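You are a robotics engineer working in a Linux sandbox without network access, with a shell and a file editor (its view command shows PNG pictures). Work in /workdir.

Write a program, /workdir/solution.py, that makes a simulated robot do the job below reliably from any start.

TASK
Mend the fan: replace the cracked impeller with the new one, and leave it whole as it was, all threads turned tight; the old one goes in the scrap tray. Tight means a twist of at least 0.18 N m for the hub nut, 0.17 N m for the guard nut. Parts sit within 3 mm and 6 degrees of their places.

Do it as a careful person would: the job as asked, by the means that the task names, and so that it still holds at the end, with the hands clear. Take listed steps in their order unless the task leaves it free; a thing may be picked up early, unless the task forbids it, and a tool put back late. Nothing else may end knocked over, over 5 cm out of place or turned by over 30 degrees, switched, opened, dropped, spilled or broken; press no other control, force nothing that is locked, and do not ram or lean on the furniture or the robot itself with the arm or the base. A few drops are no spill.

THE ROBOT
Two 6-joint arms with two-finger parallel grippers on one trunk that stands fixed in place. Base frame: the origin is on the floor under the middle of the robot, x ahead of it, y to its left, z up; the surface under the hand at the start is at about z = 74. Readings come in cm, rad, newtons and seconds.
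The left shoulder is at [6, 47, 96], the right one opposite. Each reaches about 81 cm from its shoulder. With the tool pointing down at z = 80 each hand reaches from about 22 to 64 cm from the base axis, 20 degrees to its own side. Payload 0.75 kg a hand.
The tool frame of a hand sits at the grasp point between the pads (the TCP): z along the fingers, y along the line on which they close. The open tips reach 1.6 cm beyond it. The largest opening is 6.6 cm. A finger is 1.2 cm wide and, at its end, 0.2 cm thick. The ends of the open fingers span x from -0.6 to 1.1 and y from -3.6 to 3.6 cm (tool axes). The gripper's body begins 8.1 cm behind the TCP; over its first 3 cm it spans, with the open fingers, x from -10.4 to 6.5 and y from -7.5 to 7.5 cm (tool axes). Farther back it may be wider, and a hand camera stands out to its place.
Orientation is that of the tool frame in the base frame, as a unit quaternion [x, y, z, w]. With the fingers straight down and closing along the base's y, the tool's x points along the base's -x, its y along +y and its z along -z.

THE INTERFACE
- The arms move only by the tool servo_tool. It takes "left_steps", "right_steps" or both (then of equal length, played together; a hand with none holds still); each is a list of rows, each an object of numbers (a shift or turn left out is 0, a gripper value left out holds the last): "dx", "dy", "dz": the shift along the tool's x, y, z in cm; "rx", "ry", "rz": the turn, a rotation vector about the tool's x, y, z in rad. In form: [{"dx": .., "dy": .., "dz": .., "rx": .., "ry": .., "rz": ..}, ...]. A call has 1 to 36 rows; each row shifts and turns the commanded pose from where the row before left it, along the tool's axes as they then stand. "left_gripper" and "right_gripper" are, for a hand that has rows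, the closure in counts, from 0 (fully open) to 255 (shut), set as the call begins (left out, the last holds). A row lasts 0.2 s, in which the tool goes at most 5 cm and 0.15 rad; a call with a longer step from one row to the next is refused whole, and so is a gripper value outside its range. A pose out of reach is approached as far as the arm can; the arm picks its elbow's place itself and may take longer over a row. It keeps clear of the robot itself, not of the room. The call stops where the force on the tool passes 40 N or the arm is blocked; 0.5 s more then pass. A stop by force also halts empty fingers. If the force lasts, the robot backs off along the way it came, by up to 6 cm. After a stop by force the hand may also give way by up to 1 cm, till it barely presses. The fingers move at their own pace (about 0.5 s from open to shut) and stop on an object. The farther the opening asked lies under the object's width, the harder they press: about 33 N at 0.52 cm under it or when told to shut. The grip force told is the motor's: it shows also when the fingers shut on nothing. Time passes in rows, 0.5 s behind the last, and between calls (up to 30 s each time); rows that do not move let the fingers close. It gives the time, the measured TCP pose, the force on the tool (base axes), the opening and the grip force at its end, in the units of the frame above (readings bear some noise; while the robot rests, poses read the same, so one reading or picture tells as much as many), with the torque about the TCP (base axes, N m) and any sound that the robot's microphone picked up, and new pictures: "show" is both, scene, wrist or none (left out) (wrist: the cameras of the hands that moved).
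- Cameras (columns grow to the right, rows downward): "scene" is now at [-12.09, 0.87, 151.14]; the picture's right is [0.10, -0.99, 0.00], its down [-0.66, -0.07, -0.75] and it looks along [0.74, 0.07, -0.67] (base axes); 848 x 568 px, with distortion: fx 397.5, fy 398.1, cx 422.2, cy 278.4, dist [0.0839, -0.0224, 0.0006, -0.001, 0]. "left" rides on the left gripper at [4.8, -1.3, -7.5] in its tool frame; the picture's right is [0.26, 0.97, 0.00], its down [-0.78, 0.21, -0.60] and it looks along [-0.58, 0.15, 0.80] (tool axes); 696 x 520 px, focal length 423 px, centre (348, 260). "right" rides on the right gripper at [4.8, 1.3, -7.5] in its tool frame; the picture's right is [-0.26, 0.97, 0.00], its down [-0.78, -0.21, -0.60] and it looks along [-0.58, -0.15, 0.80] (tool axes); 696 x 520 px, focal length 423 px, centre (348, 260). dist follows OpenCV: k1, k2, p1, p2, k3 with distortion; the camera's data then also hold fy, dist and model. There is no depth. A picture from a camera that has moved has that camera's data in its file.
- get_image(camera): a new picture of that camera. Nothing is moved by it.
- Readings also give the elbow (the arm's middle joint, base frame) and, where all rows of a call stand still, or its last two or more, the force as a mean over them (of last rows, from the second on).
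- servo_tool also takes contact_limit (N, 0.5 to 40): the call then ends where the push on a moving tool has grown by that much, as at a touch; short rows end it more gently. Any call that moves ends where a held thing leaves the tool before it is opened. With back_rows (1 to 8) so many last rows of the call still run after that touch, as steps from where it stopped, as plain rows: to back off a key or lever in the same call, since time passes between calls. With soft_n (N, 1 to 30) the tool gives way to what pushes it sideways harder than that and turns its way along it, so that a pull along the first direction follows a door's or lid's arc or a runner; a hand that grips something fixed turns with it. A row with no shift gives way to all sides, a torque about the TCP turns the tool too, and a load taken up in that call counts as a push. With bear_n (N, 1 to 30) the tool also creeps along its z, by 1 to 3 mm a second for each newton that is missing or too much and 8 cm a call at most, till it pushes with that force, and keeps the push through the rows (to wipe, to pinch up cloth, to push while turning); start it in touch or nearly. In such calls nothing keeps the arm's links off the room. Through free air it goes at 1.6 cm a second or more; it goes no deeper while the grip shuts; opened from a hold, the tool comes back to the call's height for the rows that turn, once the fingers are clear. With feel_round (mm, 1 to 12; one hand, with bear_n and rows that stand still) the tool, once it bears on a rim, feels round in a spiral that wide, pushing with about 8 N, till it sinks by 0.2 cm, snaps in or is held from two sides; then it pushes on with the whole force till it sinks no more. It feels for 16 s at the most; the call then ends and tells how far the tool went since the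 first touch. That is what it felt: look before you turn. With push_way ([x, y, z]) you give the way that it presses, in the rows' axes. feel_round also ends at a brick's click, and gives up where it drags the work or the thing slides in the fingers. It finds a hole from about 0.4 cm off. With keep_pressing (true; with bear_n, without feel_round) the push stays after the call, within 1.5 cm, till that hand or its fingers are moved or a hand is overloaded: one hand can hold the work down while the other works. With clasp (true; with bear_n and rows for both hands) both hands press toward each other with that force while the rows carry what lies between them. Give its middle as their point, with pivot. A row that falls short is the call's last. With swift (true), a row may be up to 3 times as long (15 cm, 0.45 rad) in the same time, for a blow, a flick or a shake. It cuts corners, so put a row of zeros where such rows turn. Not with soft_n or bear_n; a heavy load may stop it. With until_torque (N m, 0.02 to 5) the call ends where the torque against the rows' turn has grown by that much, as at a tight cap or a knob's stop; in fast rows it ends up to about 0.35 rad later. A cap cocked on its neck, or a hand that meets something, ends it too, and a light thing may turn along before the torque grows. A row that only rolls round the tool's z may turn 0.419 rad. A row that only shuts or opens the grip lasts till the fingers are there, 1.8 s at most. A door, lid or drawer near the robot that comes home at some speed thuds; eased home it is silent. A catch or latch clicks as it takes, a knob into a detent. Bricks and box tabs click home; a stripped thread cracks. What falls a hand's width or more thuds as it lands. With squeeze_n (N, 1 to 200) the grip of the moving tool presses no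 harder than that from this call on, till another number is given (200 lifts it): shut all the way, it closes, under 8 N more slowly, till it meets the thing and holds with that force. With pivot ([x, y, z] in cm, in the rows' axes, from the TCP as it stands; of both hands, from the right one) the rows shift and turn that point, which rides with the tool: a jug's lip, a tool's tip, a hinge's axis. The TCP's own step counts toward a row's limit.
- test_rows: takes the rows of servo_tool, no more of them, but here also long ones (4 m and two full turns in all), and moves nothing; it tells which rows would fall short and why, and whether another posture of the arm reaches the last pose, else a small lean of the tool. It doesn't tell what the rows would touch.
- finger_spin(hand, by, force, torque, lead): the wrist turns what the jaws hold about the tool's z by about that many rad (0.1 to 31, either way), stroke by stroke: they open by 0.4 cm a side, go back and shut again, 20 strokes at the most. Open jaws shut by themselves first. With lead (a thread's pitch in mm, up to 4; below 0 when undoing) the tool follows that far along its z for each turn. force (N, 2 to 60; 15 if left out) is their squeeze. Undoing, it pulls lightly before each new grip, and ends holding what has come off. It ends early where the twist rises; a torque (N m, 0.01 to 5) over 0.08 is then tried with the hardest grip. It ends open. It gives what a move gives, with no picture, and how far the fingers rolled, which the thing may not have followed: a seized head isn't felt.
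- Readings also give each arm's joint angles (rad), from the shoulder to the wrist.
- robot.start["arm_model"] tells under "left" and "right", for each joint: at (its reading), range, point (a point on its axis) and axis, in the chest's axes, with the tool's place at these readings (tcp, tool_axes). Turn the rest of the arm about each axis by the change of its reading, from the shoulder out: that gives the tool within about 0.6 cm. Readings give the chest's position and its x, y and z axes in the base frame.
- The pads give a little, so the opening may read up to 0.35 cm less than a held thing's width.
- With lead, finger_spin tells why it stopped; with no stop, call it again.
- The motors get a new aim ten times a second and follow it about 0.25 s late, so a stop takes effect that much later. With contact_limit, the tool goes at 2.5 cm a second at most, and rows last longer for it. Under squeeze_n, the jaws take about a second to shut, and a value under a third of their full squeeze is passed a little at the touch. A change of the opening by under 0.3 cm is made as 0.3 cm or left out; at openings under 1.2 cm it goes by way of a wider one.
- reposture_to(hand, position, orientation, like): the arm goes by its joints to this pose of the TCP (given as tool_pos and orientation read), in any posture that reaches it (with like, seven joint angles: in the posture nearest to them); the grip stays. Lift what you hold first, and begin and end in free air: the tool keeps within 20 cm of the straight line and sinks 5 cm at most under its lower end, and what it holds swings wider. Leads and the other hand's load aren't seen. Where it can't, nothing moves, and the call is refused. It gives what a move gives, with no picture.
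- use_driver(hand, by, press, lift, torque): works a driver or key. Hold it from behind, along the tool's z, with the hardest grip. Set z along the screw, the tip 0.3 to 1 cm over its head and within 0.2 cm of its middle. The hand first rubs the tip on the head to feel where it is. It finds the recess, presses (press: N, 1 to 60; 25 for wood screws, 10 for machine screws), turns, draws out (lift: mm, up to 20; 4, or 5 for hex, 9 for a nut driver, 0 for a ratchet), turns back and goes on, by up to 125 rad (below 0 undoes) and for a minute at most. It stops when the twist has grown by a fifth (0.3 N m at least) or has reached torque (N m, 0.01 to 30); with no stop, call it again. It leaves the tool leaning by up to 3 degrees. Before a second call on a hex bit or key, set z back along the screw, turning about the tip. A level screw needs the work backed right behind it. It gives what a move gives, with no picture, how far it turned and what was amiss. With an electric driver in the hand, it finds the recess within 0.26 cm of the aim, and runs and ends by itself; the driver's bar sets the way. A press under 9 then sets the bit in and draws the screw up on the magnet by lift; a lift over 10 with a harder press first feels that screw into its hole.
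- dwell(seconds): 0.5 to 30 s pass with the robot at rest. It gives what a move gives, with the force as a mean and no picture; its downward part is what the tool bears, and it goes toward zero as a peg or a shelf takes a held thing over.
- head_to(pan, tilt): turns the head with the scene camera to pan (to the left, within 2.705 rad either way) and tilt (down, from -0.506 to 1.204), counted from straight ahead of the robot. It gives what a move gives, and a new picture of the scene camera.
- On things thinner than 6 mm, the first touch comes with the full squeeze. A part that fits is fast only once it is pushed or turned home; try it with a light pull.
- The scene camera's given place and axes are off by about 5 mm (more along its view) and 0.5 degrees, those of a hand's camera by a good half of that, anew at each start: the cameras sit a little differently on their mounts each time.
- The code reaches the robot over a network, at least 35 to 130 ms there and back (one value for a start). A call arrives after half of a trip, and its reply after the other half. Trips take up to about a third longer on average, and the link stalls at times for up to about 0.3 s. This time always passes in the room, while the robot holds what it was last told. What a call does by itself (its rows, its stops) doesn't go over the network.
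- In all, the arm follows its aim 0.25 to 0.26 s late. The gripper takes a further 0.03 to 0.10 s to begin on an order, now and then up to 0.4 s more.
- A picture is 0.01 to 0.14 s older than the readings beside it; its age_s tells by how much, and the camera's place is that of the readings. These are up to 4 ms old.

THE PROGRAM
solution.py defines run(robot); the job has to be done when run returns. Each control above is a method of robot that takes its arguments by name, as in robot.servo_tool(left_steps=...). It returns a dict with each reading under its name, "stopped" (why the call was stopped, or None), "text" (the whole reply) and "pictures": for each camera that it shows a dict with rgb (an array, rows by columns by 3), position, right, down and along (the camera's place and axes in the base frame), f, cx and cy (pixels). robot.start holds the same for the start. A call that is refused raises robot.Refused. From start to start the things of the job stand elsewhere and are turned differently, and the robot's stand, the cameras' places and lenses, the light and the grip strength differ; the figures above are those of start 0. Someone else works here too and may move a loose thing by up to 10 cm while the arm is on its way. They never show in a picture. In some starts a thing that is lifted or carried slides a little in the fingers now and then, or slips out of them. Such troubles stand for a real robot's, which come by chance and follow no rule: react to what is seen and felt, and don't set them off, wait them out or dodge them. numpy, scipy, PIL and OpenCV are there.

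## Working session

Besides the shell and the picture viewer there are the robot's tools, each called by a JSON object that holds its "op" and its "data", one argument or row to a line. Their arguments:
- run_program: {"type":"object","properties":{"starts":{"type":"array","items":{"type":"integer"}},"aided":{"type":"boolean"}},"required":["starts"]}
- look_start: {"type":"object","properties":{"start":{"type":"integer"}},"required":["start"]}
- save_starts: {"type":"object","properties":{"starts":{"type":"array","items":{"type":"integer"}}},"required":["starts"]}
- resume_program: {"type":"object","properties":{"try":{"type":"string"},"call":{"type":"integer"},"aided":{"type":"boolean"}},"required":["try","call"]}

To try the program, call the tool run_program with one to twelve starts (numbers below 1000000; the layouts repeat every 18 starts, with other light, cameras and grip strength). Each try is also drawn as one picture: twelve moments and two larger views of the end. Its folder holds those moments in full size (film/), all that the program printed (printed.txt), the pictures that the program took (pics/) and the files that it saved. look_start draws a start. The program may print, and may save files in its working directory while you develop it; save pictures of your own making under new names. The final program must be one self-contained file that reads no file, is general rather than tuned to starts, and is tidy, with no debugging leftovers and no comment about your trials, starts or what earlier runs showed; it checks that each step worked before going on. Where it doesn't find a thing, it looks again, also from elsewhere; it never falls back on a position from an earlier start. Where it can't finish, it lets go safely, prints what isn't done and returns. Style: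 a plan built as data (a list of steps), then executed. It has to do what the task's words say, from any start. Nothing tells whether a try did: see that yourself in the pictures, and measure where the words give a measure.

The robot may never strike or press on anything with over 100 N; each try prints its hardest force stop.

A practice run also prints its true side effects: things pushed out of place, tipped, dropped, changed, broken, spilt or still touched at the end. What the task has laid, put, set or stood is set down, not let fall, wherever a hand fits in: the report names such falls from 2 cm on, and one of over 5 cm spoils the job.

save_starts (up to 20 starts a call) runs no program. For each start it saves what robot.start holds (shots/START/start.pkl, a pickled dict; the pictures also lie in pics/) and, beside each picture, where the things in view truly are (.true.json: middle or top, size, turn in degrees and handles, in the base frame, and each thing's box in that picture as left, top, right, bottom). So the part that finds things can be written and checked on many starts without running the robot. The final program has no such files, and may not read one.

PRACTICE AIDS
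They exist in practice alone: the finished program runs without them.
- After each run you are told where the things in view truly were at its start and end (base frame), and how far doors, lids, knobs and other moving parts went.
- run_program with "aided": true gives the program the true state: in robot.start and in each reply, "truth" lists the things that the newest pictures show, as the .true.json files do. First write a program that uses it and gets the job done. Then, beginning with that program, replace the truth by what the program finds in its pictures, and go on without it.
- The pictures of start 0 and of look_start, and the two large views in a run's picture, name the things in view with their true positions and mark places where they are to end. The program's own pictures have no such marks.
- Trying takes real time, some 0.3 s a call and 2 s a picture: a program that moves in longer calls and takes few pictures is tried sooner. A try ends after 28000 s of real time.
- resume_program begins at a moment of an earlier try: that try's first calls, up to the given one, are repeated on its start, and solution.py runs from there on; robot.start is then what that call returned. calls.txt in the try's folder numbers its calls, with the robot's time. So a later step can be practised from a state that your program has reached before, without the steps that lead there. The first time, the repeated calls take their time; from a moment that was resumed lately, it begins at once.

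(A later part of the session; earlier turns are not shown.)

```bash
cd /workdir && cat src/p4_hand.py src/p5_survey.py
```

```text
# ---------------------------------------------------------------- an arm with its hand

JOINTS = [0, 1, 3, 4, 5, 6]                                  # the third reading is a dummy
STICTION = np.array([6, -13, 10, 8, 8, 9]) * 1e-3            # rad that a joint trails by; signs keep the wiggle small
WIDEST = 6.6
ROLL_LIMIT = 2.88


class Trouble(Exception):
    """A step didn't work."""


class OutOfReach(Trouble):
    pass


def camera_pose(picture):
    return pose(picture["position"], np.stack([picture[axis] for axis in ("right", "down", "along")], 1))


class Hand:
    def __init__(self, robot, side):
        self.robot, self.side = robot, side
        model = robot.start["arm_model"][side]
        chest = pose(robot.start["chest position"], np.array(robot.start["chest axes"]).T)
        self.zero = np.array(model["at"])[JOINTS]
        self.points = apply(chest, np.array(model["point"])[JOINTS])
        self.axes = np.array(model["axis"])[JOINTS] @ chest[:3, :3].T
        self.axes /= np.linalg.norm(self.axes, axis=1)[:, None]
        self.rest = chest @ pose(model["tcp"], np.array(model["tool_axes"]).T)
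        self.roll_sense = np.sign(self.axes[5] @ self.rest[:3, 2])
        self.shoulder = self.points[0, :2]
        self.read(robot.start)
        self.aim, self.lag = self.tool, np.zeros(6)
        self.load, self.held = None, None                    # the loose part in the fingers, and its pose in the tool's frame
        self.mount = inverse(self.tool) @ camera_pose(robot.start["pictures"][side])

    def read(self, reply):
        side = self.side
        self.joints = np.array(reply[side + "_joint angles"])[JOINTS]
        self.tool = pose(reply[side + "_tool_pos"], Rotation.from_quat(reply[side + "_orientation"]).as_matrix())
        self.force, self.torque = np.array(reply[side + "_wrist_force"]), np.array(reply[side + "_torque"])
        self.opening, self.wrist = reply[side + "_opening"], self.roll_sense * self.joints[5]

    def forward(self, joints):
        """The tool's pose at these joint angles, and how it changes with each of them."""
        T, axes, points = np.eye(4), [], []
        for axis, point, angle in zip(self.axes, self.points, joints - self.zero):
            axes.append(T[:3, :3] @ axis)
            points.append(apply(T, point))
            T = T @ pose(point, axis * angle) @ pose(-point)
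        T = T @ self.rest
        return T, np.r_[np.cross(axes, T[:3, 3] - points).T, np.transpose(axes)]

    def solve(self, T):
        """Joint angles for a pose of the tool."""
        joints = self.joints.copy()
        for _ in range(60):
            now, slope = self.forward(joints)
            step = np.linalg.lstsq(slope, difference(T, now), rcond=None)[0]
            joints += step * min(1, 0.4 / (np.abs(step).max() + 1e-12))
            if np.abs(step).max() < 1e-5:
                joints[5] = wrap(joints[5])
                return joints
        raise OutOfReach("a place is out of the %s arm's reach" % self.side)

    def outward(self, T):
        way = np.r_[T[:2, 3] - self.shoulder, 0]
        return way / length(way)

    def reaches(self, T, spare=1.0):
        try:
            self.solve(pose(spare * self.outward(T)) @ T)
        except OutOfReach:
            return False
        return True

    def within_reach(self, T, spare=1.0):
        """T, drawn towards the shoulder as far as it has to be."""
        for _ in range(30):
            if self.reaches(T, spare):
                break
            T = pose(-self.outward(T)) @ T
        return T

    def roll_at(self, T):
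        """The wrist's roll at a pose, counted about the tool's z."""
        return self.roll_sense * self.solve(self.within_reach(T, 0))[5]

    def rolled(self, T, roll):
        """The same place and lean as T, with the wrist at this roll."""
        return T @ spin(roll - self.roll_at(T))

    def over(self, T, tips, roll=None, lean=None):
        """The tool on the z axis of pose T with its tips at some height.

        It is turned like T, or has the wrist at a roll, or leans outward with the camera on top.
        """
        tool = T @ pose((0, 0, tips))
        if lean is not None:
            out = self.outward(T)
            tool = tool @ spin(np.arctan2(out[1], out[0]) + 0.35 - heading(T))
        tool = tool @ DOWNWARD @ pose(turn=(0, lean or 0, 0)) @ pose((0, 0, -FINGER_TIP))
        return tool if roll is None else self.rolled(tool, roll)

    def carrying(self, T, roll):
        """The tool's pose that puts its round load at T, turned so that the wrist is at this roll."""
        for _ in range(3):
            T = T @ spin(self.roll_at(T @ inverse(self.held)) - roll)
        return T @ inverse(self.held)

    def lean_for(self, T, tips):
        """The least lean with which the tips get to this height over T."""
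        for lean in np.arange(0, 0.66, 0.05):
            if self.reaches(self.over(T, tips, lean=lean), 1.5):
                return lean
        raise OutOfReach("a part lies out of the %s arm's reach" % self.side)

    def handiest(self, poses):
        return min(poses, key=lambda T: abs(self.roll_at(T)))

    def play(self, poses, width=None):
        """Runs the commanded pose through these poses, and sees to it that the arm isn't stopped and keeps its load."""
        for first in range(0, len(poses), 36):
            rows, aim = [], self.aim
            for T in poses[first:first + 36]:
                step, aim = inverse(aim) @ T, T
                rows.append(dict(zip(("dx", "dy", "dz", "rx", "ry", "rz"), map(float, np.r_[step[:3, 3], rotvec(step)]))))
            order = {self.side + "_steps": rows}
            if width is not None:
                order[self.side + "_gripper"] = int(round(255 * (1 - width / WIDEST)))
            reply = self.robot.servo_tool(**order)
            self.read(reply)
            self.aim = self.tool if reply["stopped"] else aim
            if self.load and self.opening < 0.5:
                part, self.load = self.load, None
                part.pose, part.astray = self.tool @ self.held, True
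                raise Trouble("the %s slipped out of the fingers" % part.name)
            if reply["stopped"]:
                raise Trouble("the %s arm was stopped: %s" % (self.side, reply["stopped"]))

    def way(self, T, step=3.5, first=None):
        """Poses on the straight way from the commanded pose to T, the wrist rolling within its range."""
        first = self.aim if first is None else first
        rolls = self.roll_at(first), self.roll_at(T)
        start = first @ spin(-rolls[0])
        change = difference(T @ spin(-rolls[1]), start)
        turn = length(change[3:]) + abs(rolls[1] - rolls[0])
        count = int(np.ceil(max(length(change[:3]) / step, turn / 0.14, 1)))
        return [nudged(start, change * t) @ spin(np.interp(t, (0, 1), rolls)) for t in np.arange(1, count + 1) / count]

    def move(self, T, width=None):
        self.play(self.way(nudged(T, self.lag)), width)

    def shift(self, by, step=3.5):
        self.play(self.way(pose(by) @ self.aim, step))

    def travel(self, T, height, width=None):
        """Goes to T by way of a safe height."""
        here, goal = nudged(self.aim, -self.lag), self.within_reach(T)
        stations = [self.within_reach(lifted(P, height - P[2, 3])) for P in (here, goal) if P[2, 3] < height - 0.5]
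        poses = []
        for station in stations + [goal]:
            poses += self.way(nudged(station, self.lag), first=poses[-1] if poses else None)
        self.play(poses, width)

    def grip(self, width):
        self.play([self.aim], width)

    def roll(self, to, rise=0.0, width=None):
        """Rolls the wrist; with a width, the fingers go there first."""
        angle = to - self.roll_at(self.aim)
        count = int(np.ceil(abs(angle) / 0.41 + 1e-6))
        self.play([self.aim @ pose((0, 0, -rise * t), (0, 0, angle * t)) for t in np.arange(width is None, count + 1) / count], width)

    def settle(self, T, within=0.1, tries=2):
        """Brings the read pose to T: a dying wiggle frees the joints from their friction, and what is left is corrected."""
        slope = self.forward(self.solve(T))[1]
        for _ in range(tries):
            goal = nudged(T, self.lag)
            self.play(self.way(goal) + [nudged(goal, slope @ STICTION * 1.5 * (1 - 0.08 * i) * (-1) ** i) for i in range(10)] + [goal])
            miss = difference(T, self.tool)
            self.lag = self.lag + miss
            if length(miss[:3]) < within and length(miss[3:]) < 0.012:
                break

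    def wiggle(self):
        slope = self.forward(self.joints)[1]
        self.play([nudged(self.aim, slope @ STICTION * 1.3 * (1 - 0.08 * i) * (-1) ** i) for i in range(10)] + [self.aim])

    def run_up(self, T):
        """A step back from T, from which each joint comes in the way that it goes on turning when the tool sinks."""
        slope = self.forward(self.solve(T))[1]
        sinking = np.linalg.solve(slope, np.r_[-UP, 0, 0, 0])
        return -2.6 * slope @ (np.where(np.abs(sinking) > 0.001, np.sign(sinking), 1) * np.abs(STICTION))

    def poise(self, T, within=0.08, tries=3):
        """Brings the read pose to T so that the tool can sink from there without swerving."""
        back = self.run_up(T)
        for _ in range(tries):
            goal = nudged(T, self.lag)
            self.play(self.way(nudged(goal, back)) + [nudged(goal, back * t) for t in (1, 0.75, 0.5, 0.25, 0)])
            miss = difference(T, self.tool)
            self.lag = self.lag + miss * (1 if length(miss[:3]) > 0.25 else 0.5)
            if length(miss[:2]) < within and abs(miss[2]) < 0.25:
                break

    def tap(self, T):
        """Lifts off and comes down gently on T, and a little farther; gives where the tool got to from T."""
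        back, goal = self.run_up(T), nudged(T, self.lag)
        self.play([lifted(self.aim, z) for z in (1, 2, 2)] + [nudged(lifted(goal, 0.4), back * t) for t in (1, 1, 0.7, 0.4, 0.15, 0)]
                  + [lifted(goal, z) for z in np.linspace(0.22, -0.25, 5)])
        miss = difference(T, self.tool)
        self.lag = self.lag + 0.5 * miss * [1, 1, 0, 0, 0, 1]
        return -miss[:3]

    def lower(self, depth, step, force, down=-UP):
        """Sinks step by step until the tool bears on something; tells whether it does."""
        free = self.force[2]
        for _ in range(int(round(depth / step))):
            self.shift(step * down)
            if self.force[2] - free > force:
                return True
            free = min(free, (free + self.force[2]) / 2 + 0.5)
        return False

    def pull(self, height, step, force, up=UP):
        """Rises step by step; if that takes force, it goes back and tells that the thing in the fingers is fast."""
        start = self.aim
        for _ in range(int(round(height / step))):
            self.shift(step * up, 0.4)
            if self.force[2] < -force:
                self.play(self.way(start, 0.4))
                return True
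        return False

    def look(self):
        view = View(self.robot.get_image(camera=self.side)["pictures"][self.side], self.tool @ self.mount)
        mask_fingers(view, self.tool, self.opening)
        return view

    def look_past_load(self):
        view = self.look()
        for hull in self.load.hulls if self.load else ():
            view.mask(view.project(apply(self.tool @ self.held, hull)))
        return view

    def calibrate(self):
        """Finds where the camera sits on the hand, from the fingers' outlines at two openings."""
        sights = []
        for width in (WIDEST, 2.4):
            self.grip(width)
            picture = self.robot.get_image(camera=self.side)["pictures"][self.side]
            sights.append((View(picture, np.eye(4)), mounted(inverse(self.mount), fingers(self.opening))))
        spread = (0.3, 0.3, 0.3, 0.006, 0.006, 0.006)
        starts = search(*sights[0], [pose((0, 0, z)) for z in (-0.5, -0.25, 0, 0.25, 0.5)], 45, keep=5)
        fit = max((refine(sights, T, spread, prior=np.eye(4)) for T in starts), key=lambda fit: fit.support)
        if fit.support < 0.8:
            raise Trouble("the %s camera doesn't show the fingers clearly" % self.side)
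        self.mount = self.mount @ inverse(fit.pose)


# ---------------------------------------------------------------- charts of the table

CELL = 0.25
ROBOT_FRONT = 18.0
GRID = np.stack(np.meshgrid(np.arange(10, 90, CELL), np.arange(-60, 80, CELL), indexing="ij"), -1)
Patch = namedtuple("Patch", "middle area points")


def undistorted(picture):
    lens = np.array([[picture["f"], 0, picture["cx"] - 0.5], [0, picture.get("fy", picture["f"]), picture["cy"] - 0.5], [0, 0, 1]])
    even = lens.copy()
    even[1, 1] = picture["f"]
    rgb = cv2.undistort(picture["rgb"], lens, np.array(picture.get("dist", np.zeros(5)), float), None, even)
    return View(dict(picture, rgb=rgb), camera_pose(picture))


def cells(points):
    index = np.round((np.asarray(points)[..., :2] - GRID[0, 0]) / CELL).astype(int)
    return tuple(np.moveaxis(np.clip(index, 0, np.array(GRID.shape[:2]) - 1), -1, 0))


def distance_from(point):
    return np.linalg.norm(GRID - np.asarray(point)[:2], axis=2)


def patches(mask, least, most=np.inf):
    labels, count = ndimage.label(mask)
    areas = np.bincount(labels.ravel()) * CELL ** 2
    found = [GRID[labels == n] for n in range(1, count + 1) if least < areas[n] < most]
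    return [Patch(points.mean(0), len(points) * CELL ** 2, points) for points in found]


class Chart:
    """A picture spread out on a level plane at some height over the table, and sorted by colour."""

    def __init__(self, view, height=0.0):
        points = np.dstack([GRID, np.full(GRID.shape[:2], TABLE + height)])
        tone = cv2.remap(view.tone, view.project(points).astype(np.float32), None, cv2.INTER_LINEAR, borderMode=cv2.BORDER_REPLICATE)
        r, g, b = np.moveaxis(2 * np.log(tone), -1, 0)
        self.seen = view.sees(points.reshape(-1, 3)).reshape(GRID.shape[:2])
        warm = self.seen & (r - b > 0.2) & (r - g < 0.4)
        red, blue, light = (x - (np.median(x[warm]) if warm.any() else 0) for x in (r - g, b - r, g))
        self.wood = self.seen & (np.abs(red) < 0.14) & (np.abs(blue) < 0.22) & (light > -0.8)
        self.blue = self.seen & (blue > 0.9)
        self.red = self.seen & (red > 0.5)
        self.white = self.seen & (blue > 0.22) & (blue < 0.6) & (light > -0.15)


def spot_fan(view):
    """The closed fan: three blue nuts on a triangle, and the plate that tells which of them is the first."""
    nuts = [patch.middle for patch in patches(Chart(view, D.nut_seat + 1.6).blue, 2, 20)]
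    fits = []
    for trio in combinations(nuts, 3):
        middle = np.mean(trio, 0)
        if all(abs(length(a - b) - D.post_r * 3 ** 0.5) < 1.5 for a, b in combinations(trio, 2)):
            turn = np.angle(sum(complex(*(nut - middle)) ** 3 for nut in trio)) / 3
            fits += [refine([(view, plate)], pose(np.r_[middle, TABLE]) @ spin(turn + k * THIRD), (1, 1, 0.01, 0.001, 0.001, 0.04), (4, 3, 2, 2))
                     for k in range(3)]
    return max(fits, key=lambda fit: fit.support).pose if fits else None


def spot_tray(view):
    """The red rectangle, also where much of it is hidden."""
    chart = Chart(view, D.tray_top - 0.5)
    evidence = chart.red.astype(np.float32) - chart.wood
    around = np.stack(np.meshgrid(*[np.arange(-16, 16.1, CELL)] * 2, indexing="ij"), -1)
    found = []
    for turn in np.radians(np.arange(0, 180, 4)):
        beyond = (np.abs(around @ spin(turn)[:2, :2]) - (D.tray_x, D.tray_y)).max(2)
        score = cv2.filter2D(evidence, -1, np.float32(np.where(beyond < 0, 1, -1) * (beyond < 2)), borderType=cv2.BORDER_CONSTANT)
        best = np.unravel_index(score.argmax(), score.shape)
        found.append((score[best], turn, GRID[best], (chart.red & (distance_from(GRID[best]) < 13)).sum() * CELL ** 2))
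    _, turn, middle, area = max(found, key=lambda f: f[0])
    return pose(np.r_[middle, TABLE]) @ spin(turn) if area > 25 else None


def spot_impeller(view):
    """A white patch as wide as an impeller, with wood between its blades."""
    for patch in patches(ndimage.binary_closing(Chart(view, 1.5).white, iterations=2), 50, 190):
        middle, radius = cv2.minEnclosingCircle(patch.points.astype(np.float32))
        if 6 < radius < 9 and patch.area > 0.35 * np.pi * radius ** 2:
            return pose(np.r_[middle, TABLE])


def covered(points):
    """The cells within the convex hull of some points."""
    mask = np.zeros(GRID.shape[:2], np.uint8)
    cv2.fillConvexPoly(mask, cv2.convexHull(np.int32(np.column_stack(cells(points)[::-1]))), 1)
    return mask > 0


def clearance(free):
    """How far each cell is from the nearest thing; below zero inside of things."""
    return CELL * (ndimage.distance_transform_edt(free) - ndimage.distance_transform_edt(~free))


def free_table(view, fan):
    """The bare table as it would be without the fan; what the fan hides is taken to be like what lies next to it."""
    hidden = np.any([covered(view.on_plane(view.project(apply(fan, hull)), TABLE)) for hull in FAN_HULLS], 0)
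    nearest = ndimage.distance_transform_edt(ndimage.binary_dilation(hidden, iterations=5), return_distances=False, return_indices=True)
    return ndimage.binary_closing(Chart(view).wood, iterations=2)[tuple(nearest)] | covered(apply(fan, PLATE_CORNERS))


def working_shift(free, fan, shoulders, slide=None):
    """The shift that brings all nuts within the left arm's reach and keeps the plate clear of things.

    With a slide, the fan gets room for that; without, its middle comes as near to the right arm as it can.
    """
    near = GRID[..., 0] < 27.5                                # the plate may overhang the table's near edge
    room = clearance(np.where(near, free[cells((27.5, 0))[0]] & (GRID[..., 0] > ROBOT_FRONT), free))
    rim = apply(fan, np.concatenate([np.linspace(a, b, 12) for a, b in zip(PLATE_CORNERS, np.roll(PLATE_CORNERS, 1, 0))]))[:, :2]
    shifts = np.stack(np.meshgrid(*[np.arange(-25, 25.1, 0.5)] * 2), -1).reshape(-1, 2)
    stations = [shifts / 2, shifts] + ([] if slide is None else [shifts + slide[:2]])
    clear = np.min([room[cells(rim + station[:, None])].min(1) for station in stations], 0)
    left = np.max([np.linalg.norm((fan @ post(k))[:2, 3] + shifts - shoulders[0], axis=1) for k in range(3)], 0)
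    right = np.linalg.norm(fan[:2, 3] + shifts - shoulders[1], axis=1) if slide is None else 0

    def excess(x):
        return np.maximum(x, 0)

    cost = (np.linalg.norm(shifts, axis=1) + 20 * excess(left - 55) + 10 * excess(1.5 - clear)
            + 10 * excess(ROBOT_FRONT + 14 - fan[0, 3] - shifts[:, 0]) + 2 * excess(right - 62) + 5 * excess(right - 67))
    return np.r_[shifts[cost.argmin()], 0]
```

```bash
cd /workdir && cat src/p6_bench.py
```

```text
# ---------------------------------------------------------------- the bench: finding, taking and setting down

FAN_DOUBT = (1, 1, 1, 0.06, 0.06, 0.1)
NEAR_DOUBT = (0.5, 0.5, 0.5, 0.02, 0.02, 0.04)
PART_DOUBT = (0.6, 0.6, 0.6, 0.05, 0.05, 0.1)
NUT_DOUBT = (0.4, 0.4, 0.3, 0.001, 0.001, 0.001)
RESTS = {"left": (28, 52, 102), "right": (30, -38, 102)}
LOOKOUTS = {"left": [(40, 45, 100), (38, 22, 100), (52, 35, 100)], "right": [(38, -22, 100), (35, -3, 100)]}
TABLE_MIDDLE = np.array([45, 15, TABLE])
PAD_MIDDLE = pose((0.07, 0, 0))

# width: the opening that holds it; gape: the opening that goes round it; tips: their height over its foot in the grip
Kind = namedtuple("Kind", "shape hulls doubt width gape tips top radius")
GUARD_NUT = Kind(guard_nut, NUT_HULLS, NUT_DOUBT, 2.3, 3.2, 1.25, D.nut_top, 1.3)
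HUB_NUT = Kind(hub_nut, HUB_NUT_HULLS, NUT_DOUBT, 2.8, 4.0, 1.1, D.hub_nut_top, 1.5)
IMPELLER = Kind(impeller, IMPELLER_HULLS, PART_DOUBT, 4.28, 5.6, 2.9, D.hub_top, 7.5)
GUARD = Kind(loose_guard, guard_hulls(), PART_DOUBT, 3.78, 5.2, 3.26, D.knob_top - D.rim_top, 10.8)


class Part:
    """A part of the fan. Its seat is given in the fan's frame; a nut's angles are counted from there, anticlockwise."""

    def __init__(self, name, kind, seat, fitted=True, angle=0.0):
        self.__dict__.update(kind._asdict())
        self.name, self.kind, self.seat, self.fitted = name, kind, seat, fitted
        self.pose, self.astray = None, False
        self.angle = self.snug = angle                       # where it is turned to, and where it begins to bear

    @property
    def slack(self):
        return self.angle - self.snug

    @property
    def place(self):
        return self.seat @ pose((0, 0, PITCH * self.slack / TURN), (0, 0, self.angle))


def found(fit, what, least=0.5):
    if fit.support < least or fit.count < 8:
        raise Trouble("the %s doesn't show where it should be" % what)
    return fit.pose


class Bench:
    def __init__(self, robot):
        self.robot = robot
        self.left, self.right = Hand(robot, "left"), Hand(robot, "right")
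        self.nuts = [Part("guard nut", GUARD_NUT, post(k, D.nut_seat), angle=-k * THIRD) for k in range(3)]
        self.guard = Part("guard", GUARD, GUARD_SEAT)
        self.hub_nut = Part("hub nut", HUB_NUT, pose((0, 0, D.hub_seat)))
        self.old = Part("cracked impeller", IMPELLER, pose((0, 0, D.hub_foot)))
        self.new = Part("new impeller", IMPELLER, self.old.seat, fitted=False)
        self.parts = self.nuts + [self.guard, self.hub_nut, self.old, self.new]
        self.fan = self.home = self.tray = self.free = self.bearing = None
        self.skew = np.zeros(3)                              # from the head's chart to the left arm's readings
        self.spots = {}
        camera = robot.start["pictures"]["scene"]
        now, wanted = np.array(camera["along"]), TABLE_MIDDLE - camera["position"]
        self.gaze = np.array(robot.start["head pan, tilt"]) + [
            np.arctan2(wanted[1], wanted[0]) - np.arctan2(now[1], now[0]), np.arcsin(now[2]) - np.arcsin(wanted[2] / length(wanted))]

    # ---- looking about

    def travel(self, hand, T, width=None):
        floor = TABLE if self.fan is None else max(self.fan[2, 3], TABLE - 0.5)
        hand.travel(T, floor + (21.5 if hand.load is self.guard else 19.5), width)

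    def rest(self, hand):
        T = hand.over(pose(RESTS[hand.side]), 0, 0.0)
        if hand.load:
            T = hand.carrying(pose(np.r_[RESTS[hand.side][:2], TABLE + 20]), hand.wrist)
        if length(difference(T, nudged(hand.aim, -hand.lag))) > 0.1:
            self.travel(hand, T)

    def views(self):
        """Pictures of the table: from the head with the arms aside, then from the hands."""
        for hand in (self.right, self.left):
            self.rest(hand)
        for pan in (0, 0.2, -0.2):
            yield undistorted(self.robot.head_to(pan=float(self.gaze[0] + pan), tilt=float(self.gaze[1]))["pictures"]["scene"])
        for hand in (self.left, self.right):
            for place in [] if hand.load else LOOKOUTS[hand.side]:
                for roll in (0.0, 2.6):
                    self.travel(hand, hand.over(pose(place), 0, roll), WIDEST)
                    yield hand.look()
            self.rest(hand)

    def seek(self, spot, what):
        for view in self.views():
            T = spot(view)
            if T is not None:
                return view, T
        raise Trouble("the %s is nowhere to be seen" % what)

    # ---- the fan

    def fan_shape(self):
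        if self.guard.fitted:
            return together(plate, guard, *(mounted(nut.place, guard_nut) if nut.fitted else mounted(post(k), eyelet)
                                            for k, nut in enumerate(self.nuts)))
        if self.hub_nut.fitted:
            return together(frame, mounted(self.hub_nut.place, hub_nut))
        return together(frame, mounted(self.old.seat, hub)) if self.old.fitted or self.new.fitted else frame

    def sight_fan(self, hand, reach=30, doubt=FAN_DOUBT, turns=(0,), lifts=(0,)):
        view = hand.look_past_load()
        self.fan = found(locate(view, self.fan_shape(), self.fan, doubt, reach, turns, lifts), "fan")
        return view

    def spot_any_fan(self, view):
        if all(nut.fitted for nut in self.nuts):
            return spot_fan(view)
        level = pose(np.r_[self.fan[:2, 3], TABLE]) @ spin(heading(self.fan))
        reach = int(12 * view.f / length(level[:3, 3] - view.camera[:3, 3]))
        fit = locate(view, self.fan_shape(), level, (1, 1, 0.3, 0.01, 0.01, 0.1), reach, np.arange(-0.5, 0.51, 0.1))
        return fit.pose if fit.support > 0.45 and fit.count > 100 else None

    def find_fan(self, hand):
        """Looks at the whole fan from above, and about the table if it isn't there."""
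        for last in (False, True):
            self.travel(hand, hand.over(pose(self.fan[:3, 3]), 26, 0.0), GUARD_NUT.gape)
            try:
                return self.sight_fan(hand, 72, turns=(-0.08, 0, 0.08), lifts=(-1, 0, 1))
            except Trouble:
                if last:
                    raise
                self.fan = self.seek(self.spot_any_fan, "fan")[1]

    # ---- loose parts

    def sight(self, hand, part, reach=18, turns=(0,), lifts=(0,), doubt=None):
        """Looks at a part; a guard nut's ridges correct its angle."""
        view = hand.look()
        if part.fitted and part.kind is GUARD_NUT:
            self.fan = refine([(view, self.fan_shape())], self.fan, NEAR_DOUBT, (12, 8, 6, 4, 3, 2)).pose
            part.pose = pose(part.pose[:3, 3], (self.fan @ part.place)[:3, :3])
        fit = locate(view, part.shape, part.pose, doubt or part.doubt, reach, turns, lifts)
        part.astray = fit.support < 0.5 and not part.fitted
        part.pose = found(fit, part.name)
        if part.kind is GUARD_NUT:
            slip = knurl(view, part.pose) or 0.0
            part.pose = part.pose @ spin(slip)
            part.angle += slip * part.fitted

    def grasp(self, hand, part, tips, roll=None, lean=None):
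        T = part.pose @ spin(self.bearing) if part is self.guard else part.pose
        return hand.over(T, tips, roll, lean) @ PAD_MIDDLE

    def centre(self, hand, part, tips, within, roll=None, lean=None, there=False):
        """Brings the open fingers to the middle of a part, by sight."""
        for attempt in range(4):
            if attempt or not there:
                hand.settle(self.grasp(hand, part, tips, roll, lean), within)
            self.sight(hand, part)
            miss = difference(hand.tool, self.grasp(hand, part, tips, roll, lean))
            miss = max(length(miss[:2]), abs(miss[2]) / 1.5)
            if miss < within:
                return
        if miss > 0.4:
            raise Trouble("the fingers don't get to the middle of the %s" % part.name)

    def check_grip(self, hand, part):
        if abs(hand.opening - part.width) > 0.3:
            raise Trouble("the fingers didn't close on the %s" % part.name)

    def sight_load(self, hand):
        """Finds anew how the load sits in the fingers."""
        part, view = hand.load, hand.look()
        guess = hand.tool @ hand.held
        fit = refine([(view, part.shape)], guess, part.doubt)
        if fit.support < 0.6:
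            fit = locate(view, part.shape, guess, part.doubt, 30)
        T = found(fit, part.name + " in the fingers", 0.35)
        if part.kind is GUARD_NUT:
            T = T @ spin(knurl(view, T) or 0.0)
        hand.held = inverse(hand.tool) @ T

    def lift(self, hand, part, height, step, force):
        """Lifts the gripped part along its axis; tells whether it came."""
        hand.load, hand.held = part, inverse(hand.tool) @ pose(part.pose[:3, 3], part.pose[:3, :3])
        fitted, part.fitted = part.fitted, False
        if hand.pull(height, step, force, part.pose[:3, 2]):
            hand.load, part.fitted = None, fitted
            return False
        self.sight_load(hand)
        return True

    def pick(self, hand, part, roll=None, lean=None, height=3.0, step=1.0):
        """Takes a part that has just been seen from above."""
        self.centre(hand, part, part.top + 0.9, 0.2, roll, lean)
        self.centre(hand, part, part.tips, 0.12, roll, lean)
        hand.grip(0)
        self.check_grip(hand, part)
        if not self.lift(hand, part, height, step, 15):
            raise Trouble("the %s sticks" % part.name)

    def spot_part(self, view, part):
        if part.kind is IMPELLER:
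            return spot_impeller(view)

    def fetch(self, hand, part, roll=None):
        """Takes a part from the table."""
        if hand.load is part:
            return
        if part.astray:
            part.pose = self.seek(lambda view: self.spot_part(view, part), part.name)[1]
        lean = hand.lean_for(part.pose, part.top + 2) if part.kind is IMPELLER else None
        self.travel(hand, self.grasp(hand, part, part.top + 5, roll, lean), part.gape)
        turns = {IMPELLER.shape: np.arange(0, TURN / 5, 0.1), GUARD.shape: (-0.1, 0, 0.1)}.get(part.shape, (0,))
        self.sight(hand, part, 75, turns, (-1, 0, 1), (1, 1, 1) + part.doubt[3:])
        self.pick(hand, part, roll, lean)

    def parking_spot(self, part):
        """A clear place on the table within the left arm's easy reach; the guard's is kept free from the first."""
        if part is not self.guard and self.guard.fitted and self.guard not in self.spots:
            self.parking_spot(self.guard)
        fan = pose(-self.skew) @ self.fan
        free = self.free & ~covered(apply(fan, PLATE_CORNERS))
        for other, spot in self.spots.items():
            free &= (distance_from(spot) > other.radius) | (other is part)
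        reach, apart = distance_from(self.left.shoulder - self.skew[:2]), distance_from(fan[:3, 3])
        wanted = part.radius + (3 if part.radius > 5 else 6)
        cost = (3 * np.maximum(wanted - clearance(free), 0) + 5 * np.maximum(23.5 - apart, 0) + 0.05 * apart
                + 0.2 * np.maximum(np.abs(reach - 43) - 9, 0) + 5 * np.maximum(np.abs(reach - 42) - 14.5, 0))
        self.spots[part] = GRID[np.unravel_index(cost.argmin(), cost.shape)]
        return pose(np.r_[self.spots[part] + self.skew[:2], self.fan[2, 3]])

    def set_down(self, hand, T, roll):
        """Stands the load at T and lets go once it bears."""
        part = hand.load
        hand.move(hand.carrying(lifted(T, 2.5), roll))
        if not hand.lower(5.5, 0.3, 6):
            raise Trouble("the %s doesn't come to rest" % part.name)
        self.let_go(hand)

    def let_go(self, hand):
        part, hand.load = hand.load, None
        part.pose = hand.tool @ hand.held
        hand.grip(part.gape)
        hand.shift((0, 0, 3.5), 1)
        self.sight(hand, part, 30)

    def park(self, part):
        hand = self.left
        self.fetch(hand, part, None if part.radius > 5 else -2.8)
        roll = np.clip(hand.wrist, -2.8, 2.8)
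        for _ in range(3):
            T = self.parking_spot(part)
            self.travel(hand, hand.carrying(lifted(T, 6), roll))
            chart = Chart(hand.look_past_load())
            under = chart.seen & (distance_from(T[:3, 3]) < part.radius + 2)
            if (under & ~chart.wood).sum() <= 0.25 * under.sum():
                break
            self.free &= distance_from(self.spots[part]) > 3
        self.set_down(hand, T, roll)
```

```bash
cd /workdir && cat src/p7_job.py
```

```text
# ---------------------------------------------------------------- the job

DEGREE = np.pi / 180
THREAD = 6 * TURN - 3 * DEGREE       # from where a thread takes to where its nut bears
# A guard nut's neck has eight corners. Near the seat they catch on the spoke beside it unless the guard lies away from that nut,
# and one tight nut clamps the guard. So each nut is started at an angle that leaves its last corner behind before it bears.
CORNERS, START_ANGLE, CATCH_RANGE, SHORT_OF_SEAT = TURN / 8, 17 * DEGREE, 140 * DEGREE, 13 * DEGREE
TIGHT = 0.33                         # N m as read at the wrist, whose friction is part of the reading
ROCKING_SLIDE = 4.5


class Job(Bench):

    # ---- getting ready

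    def calibrate(self):
        for hand in (self.right, self.left):
            self.rest(hand)
            hand.calibrate()

    def take_stock(self):
        view, self.new.pose = self.seek(spot_impeller, "new impeller")
        self.tray = spot_tray(view)
        if self.tray is None:
            self.tray = self.seek(spot_tray, "scrap tray")[1]

    def make_room(self, rocking=None):
        """Draws the fan to where the arms reach it, with room for it to slide when the guard is rocked away from a nut."""
        view, seen = self.seek(spot_fan, "fan")
        self.fan, self.free = seen, free_table(view, seen)
        self.find_fan(self.left)
        self.skew = (self.fan - seen)[:3, 3]
        if length(self.skew[:2]) > 4:
            raise Trouble("the fan has been moved")
        self.home = self.fan if self.home is None else self.home
        slide = None if rocking is None else -ROCKING_SLIDE * (seen @ post(rocking))[:3, 0]
        shift = working_shift(self.free, seen, (self.left.shoulder - self.skew[:2], self.right.shoulder), slide)
        self.draw_fan(self.fan[:3, 3] + shift, 0.9)

    # ---- work at the guard's knob

    def straddle_knob(self, bearings, tips=13.4):
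        hand = self.left
        bearing = min(bearings, key=lambda a: abs(hand.roll_at(hand.over(self.fan @ spin(a), tips))))
        self.travel(hand, hand.over(self.fan @ spin(bearing), 15.8), GUARD.gape)
        self.sight_fan(hand, 45, turns=(-0.05, 0, 0.05))
        hand.settle(hand.over(self.fan @ spin(bearing), 15.0), 0.2)
        self.sight_fan(hand)
        hand.settle(hand.over(self.fan @ spin(bearing), tips), 0.12, 3)

    def grip_knob(self, bearings):
        """Grips the knob; gives a function that strains the arm against it, counted from where the knob has got to."""
        hand = self.left
        self.straddle_knob(bearings)
        hand.grip(0)
        self.check_grip(hand, self.guard)
        return hand.aim, hand.tool[:3, 3]

    def leave_knob(self, base, start):
        hand = self.left
        for _ in range(2):
            moved = (hand.tool[:3, 3] - start) * [1, 1, 0]
            hand.play(hand.way(pose(moved) @ base, 0.7))
        self.fan = pose(moved) @ self.fan
        hand.grip(GUARD.gape)
        hand.shift((0, 0, 3), 1.5)
        self.sight_fan(hand, 45, turns=(-0.1, -0.05, 0, 0.05, 0.1))

    def draw_fan(self, goal, within):
        hand = self.left
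        for attempt in range(4):
            if length((goal - self.fan[:3, 3])[:2]) < within * (1 + attempt / 2):
                return
            base, start = self.grip_knob(np.arange(6) * TURN / 6)
            by = goal - self.fan[:3, 3]
            for _ in range(30):
                moved = hand.tool[:3, 3] - start
                rest = (by - moved) * [1, 1, 0]
                if length(rest) < 0.3 or length(((hand.aim - base)[:3, 3] - moved)[:2]) > 5:
                    break
                hand.shift(rest * min(1, 1.8 / length(rest)) + UP * np.clip(0.03 * (hand.force[2] + 2), -0.3, 0.3), 0.6)
            self.leave_knob(base, start)
        raise Trouble("the fan doesn't slide")

    def rock_guard(self, k):
        """Walks the guard away from a nut that still clamps it."""
        hand = self.left
        base, start = self.grip_knob((k * THIRD, k * THIRD + np.pi))
        axes = (self.fan @ post(k))[:3, :3]
        for _ in range(3):
            away = axes[:, 0] @ (hand.tool[:3, 3] - start) - 2.5
            for side, up in ((0, 0), (1.2, 1.3), (0, 0), (-1.2, 1.3)):
                hand.play(hand.way(pose(axes @ (away, side, up)) @ base, 0.7))
                hand.grip(0)
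        hand.play(hand.way(pose(axes @ (away, 0, 0)) @ base, 0.7))
        self.leave_knob(base, start)

    def push_guard(self, k):
        """Pushes the unclamped guard away from a nut, with one finger on its knob."""
        hand = self.left
        self.straddle_knob((k * THIRD + np.pi / 2, k * THIRD - np.pi / 2), 13.5)
        base, start, away = hand.aim, hand.tool[:3, 3], -(self.fan @ post(k))[:3, 0]
        for push in np.arange(0.3, 2.8, 0.3):
            hand.play([pose(push * away) @ base])
            if (hand.tool[:3, 3] - start) @ away > 1.05:
                break
        hand.play([pose(push * share * away) @ base for share in (0.6, 0.3, 0.2)])
        hand.shift((0, 0, 4))

    # ---- turning nuts

    def grip_height(self, nut):
        """The tips stay over the guard's wires."""
        return max(nut.tips, 12.1 - nut.place[2, 3]) if nut.kind is GUARD_NUT else nut.tips

    def straddle(self, nut, roll):
        hand = self.left
        self.travel(hand, hand.over(self.fan @ nut.place, 4, roll), nut.gape)
        self.sight_fan(hand, 45, turns=(-0.05, 0, 0.05))
        nut.pose = self.fan @ nut.place
        self.centre(hand, nut, nut.top + 0.55, 0.2, roll)
        self.centre(hand, nut, self.grip_height(nut), 0.15, roll)

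    def release(self, nut):
        self.left.grip(nut.gape)
        self.sight(self.left, nut)
        self.left.shift((0, 0, 3.5))

    def regrip(self, nut, roll):
        hand = self.left
        rise = (self.grasp(hand, nut, self.grip_height(nut)) - hand.tool)[2, 3]
        hand.roll(roll, np.clip(rise, -0.1, 0.1), nut.gape)
        self.centre(hand, nut, self.grip_height(nut), 0.22, roll, there=True)

    def stroke(self, nut, by, shut=True):
        """Turns a nut anticlockwise by this much, following its thread; gives the twist against that."""
        hand, before = self.left, self.left.wrist
        hand.roll(hand.roll_at(hand.aim) - by, PITCH * by / TURN, 0 if shut else None)
        self.check_grip(hand, nut)
        by, twist = before - hand.wrist, -np.sign(by) * hand.torque[2]
        nut.angle += by
        nut.pose = nut.pose @ pose((0, 0, PITCH * by / TURN), (0, 0, by))
        return twist

    def creep(self, nut, goal, limit):
        """Turns a gripped nut to an angle in small steps, unless it stalls or the twist passes a limit; gives the greatest twist of late."""
        hand, sense = self.left, np.sign(goal - nut.angle)
        twists, stalled = [0.0], 0
        while sense * (goal - nut.angle) > DEGREE and twists[-1] < limit and stalled < 9:
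            if sense * hand.wrist < 0.05 - ROLL_LIMIT:
                self.regrip(nut, sense * ROLL_LIMIT)
                hand.grip(0)
            before = nut.angle
            careful = twists[-1] > 0.15 or abs(nut.slack) < 15 * DEGREE
            twists.append(self.stroke(nut, sense * min(0.06 if careful else 0.16, sense * (goal - nut.angle)), False))
            if max(twists[-2:]) > 0.22 and nut.kind is GUARD_NUT:     # the pads may slip: go by the ridges
                nut.angle = before + 0.6 * (nut.angle - before)
                self.sight(hand, nut)
            moves = sense * (nut.angle - before) > 0.02 and nut.kind is GUARD_NUT
            stalled = stalled + 1 if twists[-1] > 0.2 and not moves else 0
        return max(twists[-9:])

    def spin_to(self, nut, goal):
        """Turns a straddled nut, clear of its seat, to an angle by whole strokes; ends with it gripped."""
        hand, sense = self.left, np.sign(goal - nut.angle)
        while sense * (goal - nut.angle) > 10 * DEGREE:
            if ROLL_LIMIT + sense * hand.wrist < 0.3:
                self.regrip(nut, sense * ROLL_LIMIT)
            if self.stroke(nut, sense * min(sense * (goal - nut.angle), ROLL_LIMIT + sense * hand.roll_at(hand.aim))) > 0.3:
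                raise Trouble("the %s turns hard" % nut.name)

    def slacken(self, k):
        hand, nut = self.left, self.nuts[k]
        for _ in range(5):
            self.straddle(nut, ROLL_LIMIT)
            if nut.slack < CATCH_RANGE:
                hand.grip(0)
                self.creep(nut, nut.snug + CATCH_RANGE, np.inf)
            if nut.slack > CATCH_RANGE - 2 * DEGREE:
                self.spin_to(nut, nut.snug + 1.8 * TURN)
                return self.release(nut)
            self.release(nut)
            self.make_room(k)
            self.rock_guard(k)
        raise Trouble("a guard nut stays caught")

    def unscrew(self, nut):
        hand = self.left
        if not nut.fitted:
            return
        self.straddle(nut, ROLL_LIMIT)
        if nut.slack < 0.5:
            hand.grip(0)
            self.creep(nut, nut.snug + 0.5, np.inf)
        self.spin_to(nut, nut.snug + 6.3 * TURN)
        while nut.slack < 10 * TURN:
            if hand.opening > nut.width + 0.3:
                hand.grip(0)
            if self.lift(hand, nut, 2.4, 0.3, 6):
                return
            self.spin_to(nut, nut.angle + 1.9 * ROLL_LIMIT)
        raise Trouble("the %s doesn't come off" % nut.name)

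    def take_off_nut(self, k):
        nut = self.hub_nut if k is None else self.nuts[k]
        self.unscrew(nut)
        self.park(nut)

    # ---- guard and impellers off

    def take_off_guard(self):
        hand, part = self.left, self.guard
        if part.fitted:
            self.bearing = min(np.pi + np.arange(3) * THIRD, key=lambda a: abs(hand.roll_at(hand.over(self.fan @ spin(a), 15))))
            self.travel(hand, hand.over(self.fan @ spin(self.bearing), 17), part.gape)
            self.sight_fan(hand, 45, turns=(-0.05, 0, 0.05))
            part.pose = self.fan @ part.seat
            self.pick(hand, part, height=2.8, step=0.4)
        self.park(part)

    def sight_tray(self, view):
        T = spot_tray(view)
        if T is None:
            raise Trouble("the scrap tray doesn't show where it should be")
        return T

    def scrap_impeller(self):
        hand, part, fan = self.right, self.old, self.fan
        self.rest(self.left)
        if part.fitted:
            lean = hand.lean_for(fan, D.shaft_top + 3 + part.tips)
            self.tray = self.seek(spot_tray, "scrap tray")[1]
            self.travel(hand, hand.over(self.tray, 12, lean=lean), WIDEST)
            view = hand.look()
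            self.tray = found(refine([(view, tray)], self.sight_tray(view), (1, 1, 1, 0.03, 0.03, 0.1), (16, 12, 8, 4, 3, 2)), "scrap tray")
            try:
                self.travel(hand, hand.over(fan, 16, lean=lean), part.gape)
                view = self.sight_fan(hand, 90, turns=(-0.1, -0.05, 0, 0.05, 0.1), lifts=(-1, 0, 1))
                blade_fits = [refine([(view, impeller)], self.fan @ part.seat @ spin(a), (0.2, 0.2, 0.2, 0.005, 0.005, 0.1))
                              for a in np.arange(0, TURN / 5, 0.06)]
                part.pose = max(blade_fits, key=lambda fit: fit.support).pose
            finally:
                self.fan = fan
            self.pick(hand, part, lean=lean, height=7.2, step=0.8)
        self.fetch(hand, part)
        roll = hand.wrist
        self.travel(hand, hand.carrying(lifted(self.tray, 7), roll))
        self.sight_load(hand)
        seen = self.sight_tray(hand.look_past_load())
        if length((seen - self.tray)[:2, 3]) > 1.5:
            self.tray = pose(np.r_[seen[:2, 3], self.tray[2, 3]]) @ spin(heading(seen))
        hand.poise(hand.carrying(lifted(self.tray, 5), roll), 0.3)
        hand.lower(7.5, 0.3, 6)
        self.sight_load(hand)
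        resting = inverse(self.tray) @ hand.tool @ hand.held
        if resting[2, 3] > D.tray_floor + 1.5 or resting[2, 2] < 0.98:
            raise Trouble("the cracked impeller doesn't get down into the tray")
        self.let_go(hand)
        self.rest(hand)

    # ---- putting parts on

    def feel_for(self, T, hole, doubt, bite):
        """Taps about the tool's pose T, where a miss has left the best chance, until the load sinks onto its stud."""
        hand = self.left
        places = np.stack(np.meshgrid(*[np.linspace(-3, 3, 61) * doubt] * 2), -1)
        chance = np.exp(-(places ** 2).sum(2) / 2 / doubt ** 2)
        for _ in range(12):
            aim = places.reshape(-1, 2)[ndimage.gaussian_filter(chance, 8 * hole / doubt).argmax()]
            reached = aim + hand.tap(pose(np.r_[aim, 0]) @ T)[:2]
            if hand.force[2] < 3.5:
                hand.lower(bite + 0.3, max(0.1, bite / 5), 3, T[:3, :3] @ hand.held[:3, :3] @ -UP)
            if (hand.tool - T)[2, 3] < -bite:
                return
            chance *= 1 - 0.9 / (1 + (np.linalg.norm(places - reached, axis=2) / hole) ** 6)
        raise Trouble("the %s doesn't find its place" % hand.load.name)

    def push_home(self, part):
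        """Lowers the load along its studs or shaft, lets go on its seat, and checks that it lies there."""
        hand, seat = self.left, self.fan @ part.seat
        for _ in range(4):
            hand.lower(6, 0.3, 4, -seat[:3, 2])
            self.sight_load(hand)
            lying = inverse(seat) @ hand.tool @ hand.held
            if lying[2, 3] < 0.35 and lying[2, 2] > np.cos(0.045):
                self.let_go(hand)
                part.fitted = True
                del self.spots[part]
                return
            hand.wiggle()
        raise Trouble("the %s doesn't go home" % part.name)

    def fit_impeller(self):
        hand, part = self.left, self.new
        if part.fitted:
            return
        self.spots.setdefault(part, part.pose[:2, 3])
        if hand.load is not part:
            lean = hand.lean_for(part.pose, part.top + 2)
            self.travel(hand, hand.over(self.fan, 18, lean=lean), part.gape)
            self.sight_fan(hand, 60, turns=(-0.05, 0, 0.05))
            hand.poise(hand.over(self.fan, D.shaft_top + 1.2 + part.tips, lean=lean), 0.2)
            self.sight_fan(hand)
            self.fetch(hand, part)
        roll = hand.wrist

        def goal(height):
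            return hand.carrying(self.fan @ pose((0, 0, D.shaft_top + height)), roll)

        self.travel(hand, goal(4))
        self.sight_load(hand)
        hand.poise(goal(1.2))
        self.sight_load(hand)
        self.sight_fan(hand, 18, (0.2, 0.2, 0.1, 0.004, 0.004, 0.02))
        self.feel_for(goal(0.25), 0.12, 0.2, 0.9)
        self.push_home(part)

    def fit_guard(self):
        hand, part = self.left, self.guard
        if part.fitted:
            return
        if hand.load is not part:
            self.travel(hand, hand.over(self.fan @ spin(self.bearing), 17), part.gape)
            self.sight_fan(hand, 45, turns=(-0.05, 0, 0.05))
            hand.poise(hand.over(self.fan @ spin(self.bearing), 15), 0.2)
            self.sight_fan(hand)
            self.fetch(hand, part)

        def goal(height):
            return self.fan @ pose((0, 0, D.stud_top + height)) @ inverse(hand.held)

        self.travel(hand, goal(4))
        self.sight_load(hand)
        hand.poise(goal(0.9))
        self.sight_load(hand)
        self.sight_fan(hand, 18, (0.15, 0.15, 0.05, 0.003, 0.003, 0.01))
        self.feel_for(goal(0.25), 0.08, 0.13, 0.8)
        self.push_home(part)

    def start_thread(self, nut):
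        """Sets a nut on its stud, gives it a turn, and tries with a pull whether the thread has taken."""
        hand, on_post = self.left, nut.kind is GUARD_NUT
        self.fetch(hand, nut, -2.8)
        top = nut.seat @ pose((0, 0, (D.stud_top if on_post else D.shaft_top) - nut.seat[2, 3]))
        self.travel(hand, hand.carrying(self.fan @ top @ pose((0, 0, 5)), -2.8))
        self.sight_load(hand)
        self.sight_fan(hand, 45, turns=(-0.05, 0, 0.05))
        angle = heading(inverse(self.fan @ top) @ hand.carrying(self.fan @ top, -2.82) @ hand.held)
        angle -= (angle - START_ANGLE) % CORNERS * on_post

        def goal(height):
            return self.fan @ top @ pose((0, 0, height), (0, 0, angle)) @ inverse(hand.held)

        hand.poise(goal(3.5), 0.15)
        view = self.sight_fan(hand, 18, NEAR_DOUBT)
        if on_post:
            lug_fit = locate(view, stud, lifted(self.fan @ top, -D.stud_top), (0.15, 0.15, 0.001, 1e-4, 1e-4, 1e-4), 9)
            top = inverse(self.fan) @ lifted(lug_fit.pose, D.stud_top) if lug_fit.support > 0.4 else top
        hand.poise(goal(0.6))
        self.sight_load(hand)
        self.sight_fan(hand, 18, NEAR_DOUBT)
        # A touch beside the hole gives the height, and with it the depth that the picture left in doubt.
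        self.aside = -self.aside
        T = goal(0)
        hand.poise(T @ pose((0, self.aside, -0.45)), 0.15)
        if not hand.lower(1.5, 0.1, 3):
            raise Trouble("the %s doesn't touch its stud" % nut.name)
        ray = (T @ hand.mount)[:3, 3] - (T @ hand.held)[:3, 3]
        self.feel_for(pose(ray * (hand.tool - T)[2, 3] / ray[2]) @ T, 0.05, 0.1, 0.12)
        nut.pose = hand.tool @ hand.held
        nut.angle = heading(inverse(self.fan @ nut.seat) @ nut.pose)
        nut.snug = nut.angle - THREAD
        self.stroke(nut, hand.roll_at(hand.aim) - ROLL_LIMIT, False)
        if not hand.pull(2.1, 0.3, 6):
            raise Trouble("the thread of the %s hasn't taken" % nut.name)
        hand.load, nut.fitted = None, True
        del self.spots[nut]

    def screw_on(self, k):
        """Screws a nut on to short of where it can catch."""
        nut = self.hub_nut if k is None else self.nuts[k]
        if nut.fitted:
            self.straddle(nut, -ROLL_LIMIT)
        else:
            self.start_thread(nut)
        strokes = (nut.slack - CATCH_RANGE) // (2 * ROLL_LIMIT)
        self.spin_to(nut, nut.angle - max(strokes, 0) * 1.99 * ROLL_LIMIT)
        self.release(nut)

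    def set_nut(self, nut, goal, limit):
        """Turns a nut that is near its seat to an angle or a twist; gives the twist."""
        self.straddle(nut, np.sign(goal - nut.angle) * ROLL_LIMIT)
        self.left.grip(0)
        if goal < nut.snug + CATCH_RANGE < nut.angle:
            self.spin_to(nut, nut.snug + CATCH_RANGE)
        twist = self.creep(nut, goal, limit)
        self.release(nut)
        return twist

    def tighten_hub_nut(self):
        if self.set_nut(self.hub_nut, self.hub_nut.snug - TURN, TIGHT + 0.02) < TIGHT - 0.04:
            raise Trouble("the hub nut doesn't get tight")

    def tighten_guard_nuts(self):
        """All but one nut wait just short of their seats; the last goes home with the guard pushed away from it, and then they follow."""
        order = sorted(range(3), key=lambda k: self.awkward.index(k) if k in self.awkward else -1)
        for nut in self.nuts:
            if nut.slack < SHORT_OF_SEAT - 4 * DEGREE:
                self.set_nut(nut, nut.snug + SHORT_OF_SEAT, np.inf)
        for k in order:
            nut = self.nuts[k]
            if k == order[-1] or nut.slack > SHORT_OF_SEAT + 3 * DEGREE:
                self.push_guard(k)
                if k == order[-1]:
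                    self.drive_home(k, True)
                elif self.set_nut(nut, nut.snug + SHORT_OF_SEAT, 0.27) > 0.27:
                    self.caught(k)
        for k in order[:-1]:
            self.drive_home(k, False)

    def drive_home(self, k, guard_away):
        nut = self.nuts[k]
        twist = self.set_nut(nut, nut.snug - TURN, TIGHT)
        if twist < TIGHT - 0.06:
            raise Trouble("a guard nut doesn't get tight")
        if nut.slack < -25 * DEGREE:
            nut.snug = nut.angle + 10 * DEGREE
            if not guard_away:
                self.caught(k)
        if nut.slack > -4 * DEGREE:
            self.caught(k)

    def caught(self, k):
        nut = self.nuts[k]
        self.awkward = [other for other in self.awkward if other != k] + [k]
        self.set_nut(nut, max(nut.angle + 20 * DEGREE, nut.snug + SHORT_OF_SEAT), np.inf)
        raise Trouble("a guard nut caught before its seat")

    def put_fan_back(self):
        self.draw_fan(self.home[:3, 3], 1.5)
        if abs(wrap(heading(self.fan) - heading(self.home))) > 0.4:
            raise Trouble("the fan stands turned")

    def stand_clear(self):
        for hand in (self.right, self.left):
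            self.rest(hand)

    # ---- carrying out the plan

    def back_off(self, failures):
        """Gets the hands free of the work. After a second failure the load is set down, for a fresh start."""
        for hand in (self.left, self.right):
            if not hand.load and hand.opening < WIDEST - 1.2:
                hand.grip(hand.opening + 0.9)
            if hand.tool[2, 3] < TABLE + 19:
                hand.aim = hand.aim if hand.load else hand.aim
                hand.shift((0, 0, min(6, TABLE + 20 - hand.tool[2, 3])), 1)
        if self.left.load and failures > 1:
            self.park(self.left.load)
        if self.fan is not None and not self.left.load and not self.right.load:
            self.rest(self.right)
            self.find_fan(self.left)

    def attempt(self, step, *arguments):
        try:
            step(*arguments)
            return True
        except (Trouble, self.robot.Refused) as trouble:
            print("trouble:", trouble)
            return False

    def carry_out(self, plan):
        self.aside, self.awkward = 0.5, []
        for number, (text, step, *arguments) in enumerate(plan):
            for failures in range(1, 6):
                if self.attempt(step, self, *arguments):
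                    break
                self.attempt(self.back_off, failures + 1 if failures == 5 else failures)
            else:
                self.attempt(self.stand_clear)
                print("not done:", "; ".join(text for text, *_ in plan[number:]))
                return
        print("done: the fan is mended")


PLAN = [
    ("find the hand cameras' places", Job.calibrate),
    ("find the new impeller and the tray", Job.take_stock),
    ("draw the fan within reach", Job.make_room, 2),
    ("slacken the second guard nut", Job.slacken, 1),
    ("slacken the first guard nut", Job.slacken, 0),
    ("rock the guard away from the third nut", Job.rock_guard, 2),
    ("slacken the third guard nut", Job.slacken, 2),
    ("draw the fan between the arms", Job.make_room),
    *[("take off guard nut %d" % (k + 1), Job.take_off_nut, k) for k in range(3)],
    ("take off the guard", Job.take_off_guard),
    ("take off the hub nut", Job.take_off_nut, None),
    ("put the cracked impeller in the scrap tray", Job.scrap_impeller),
    ("fit the new impeller", Job.fit_impeller),
    ("screw on the hub nut", Job.screw_on, None),
    ("tighten the hub nut", Job.tighten_hub_nut),
    ("fit the guard", Job.fit_guard),
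    *[("screw on guard nut %d" % (k + 1), Job.screw_on, k) for k in range(3)],
    ("tighten the guard nuts", Job.tighten_guard_nuts),
    ("put the fan back in its place", Job.put_fan_back),
    ("take the hands clear", Job.stand_clear),
]


def run(robot):
    Job(robot).carry_out(PLAN)
```

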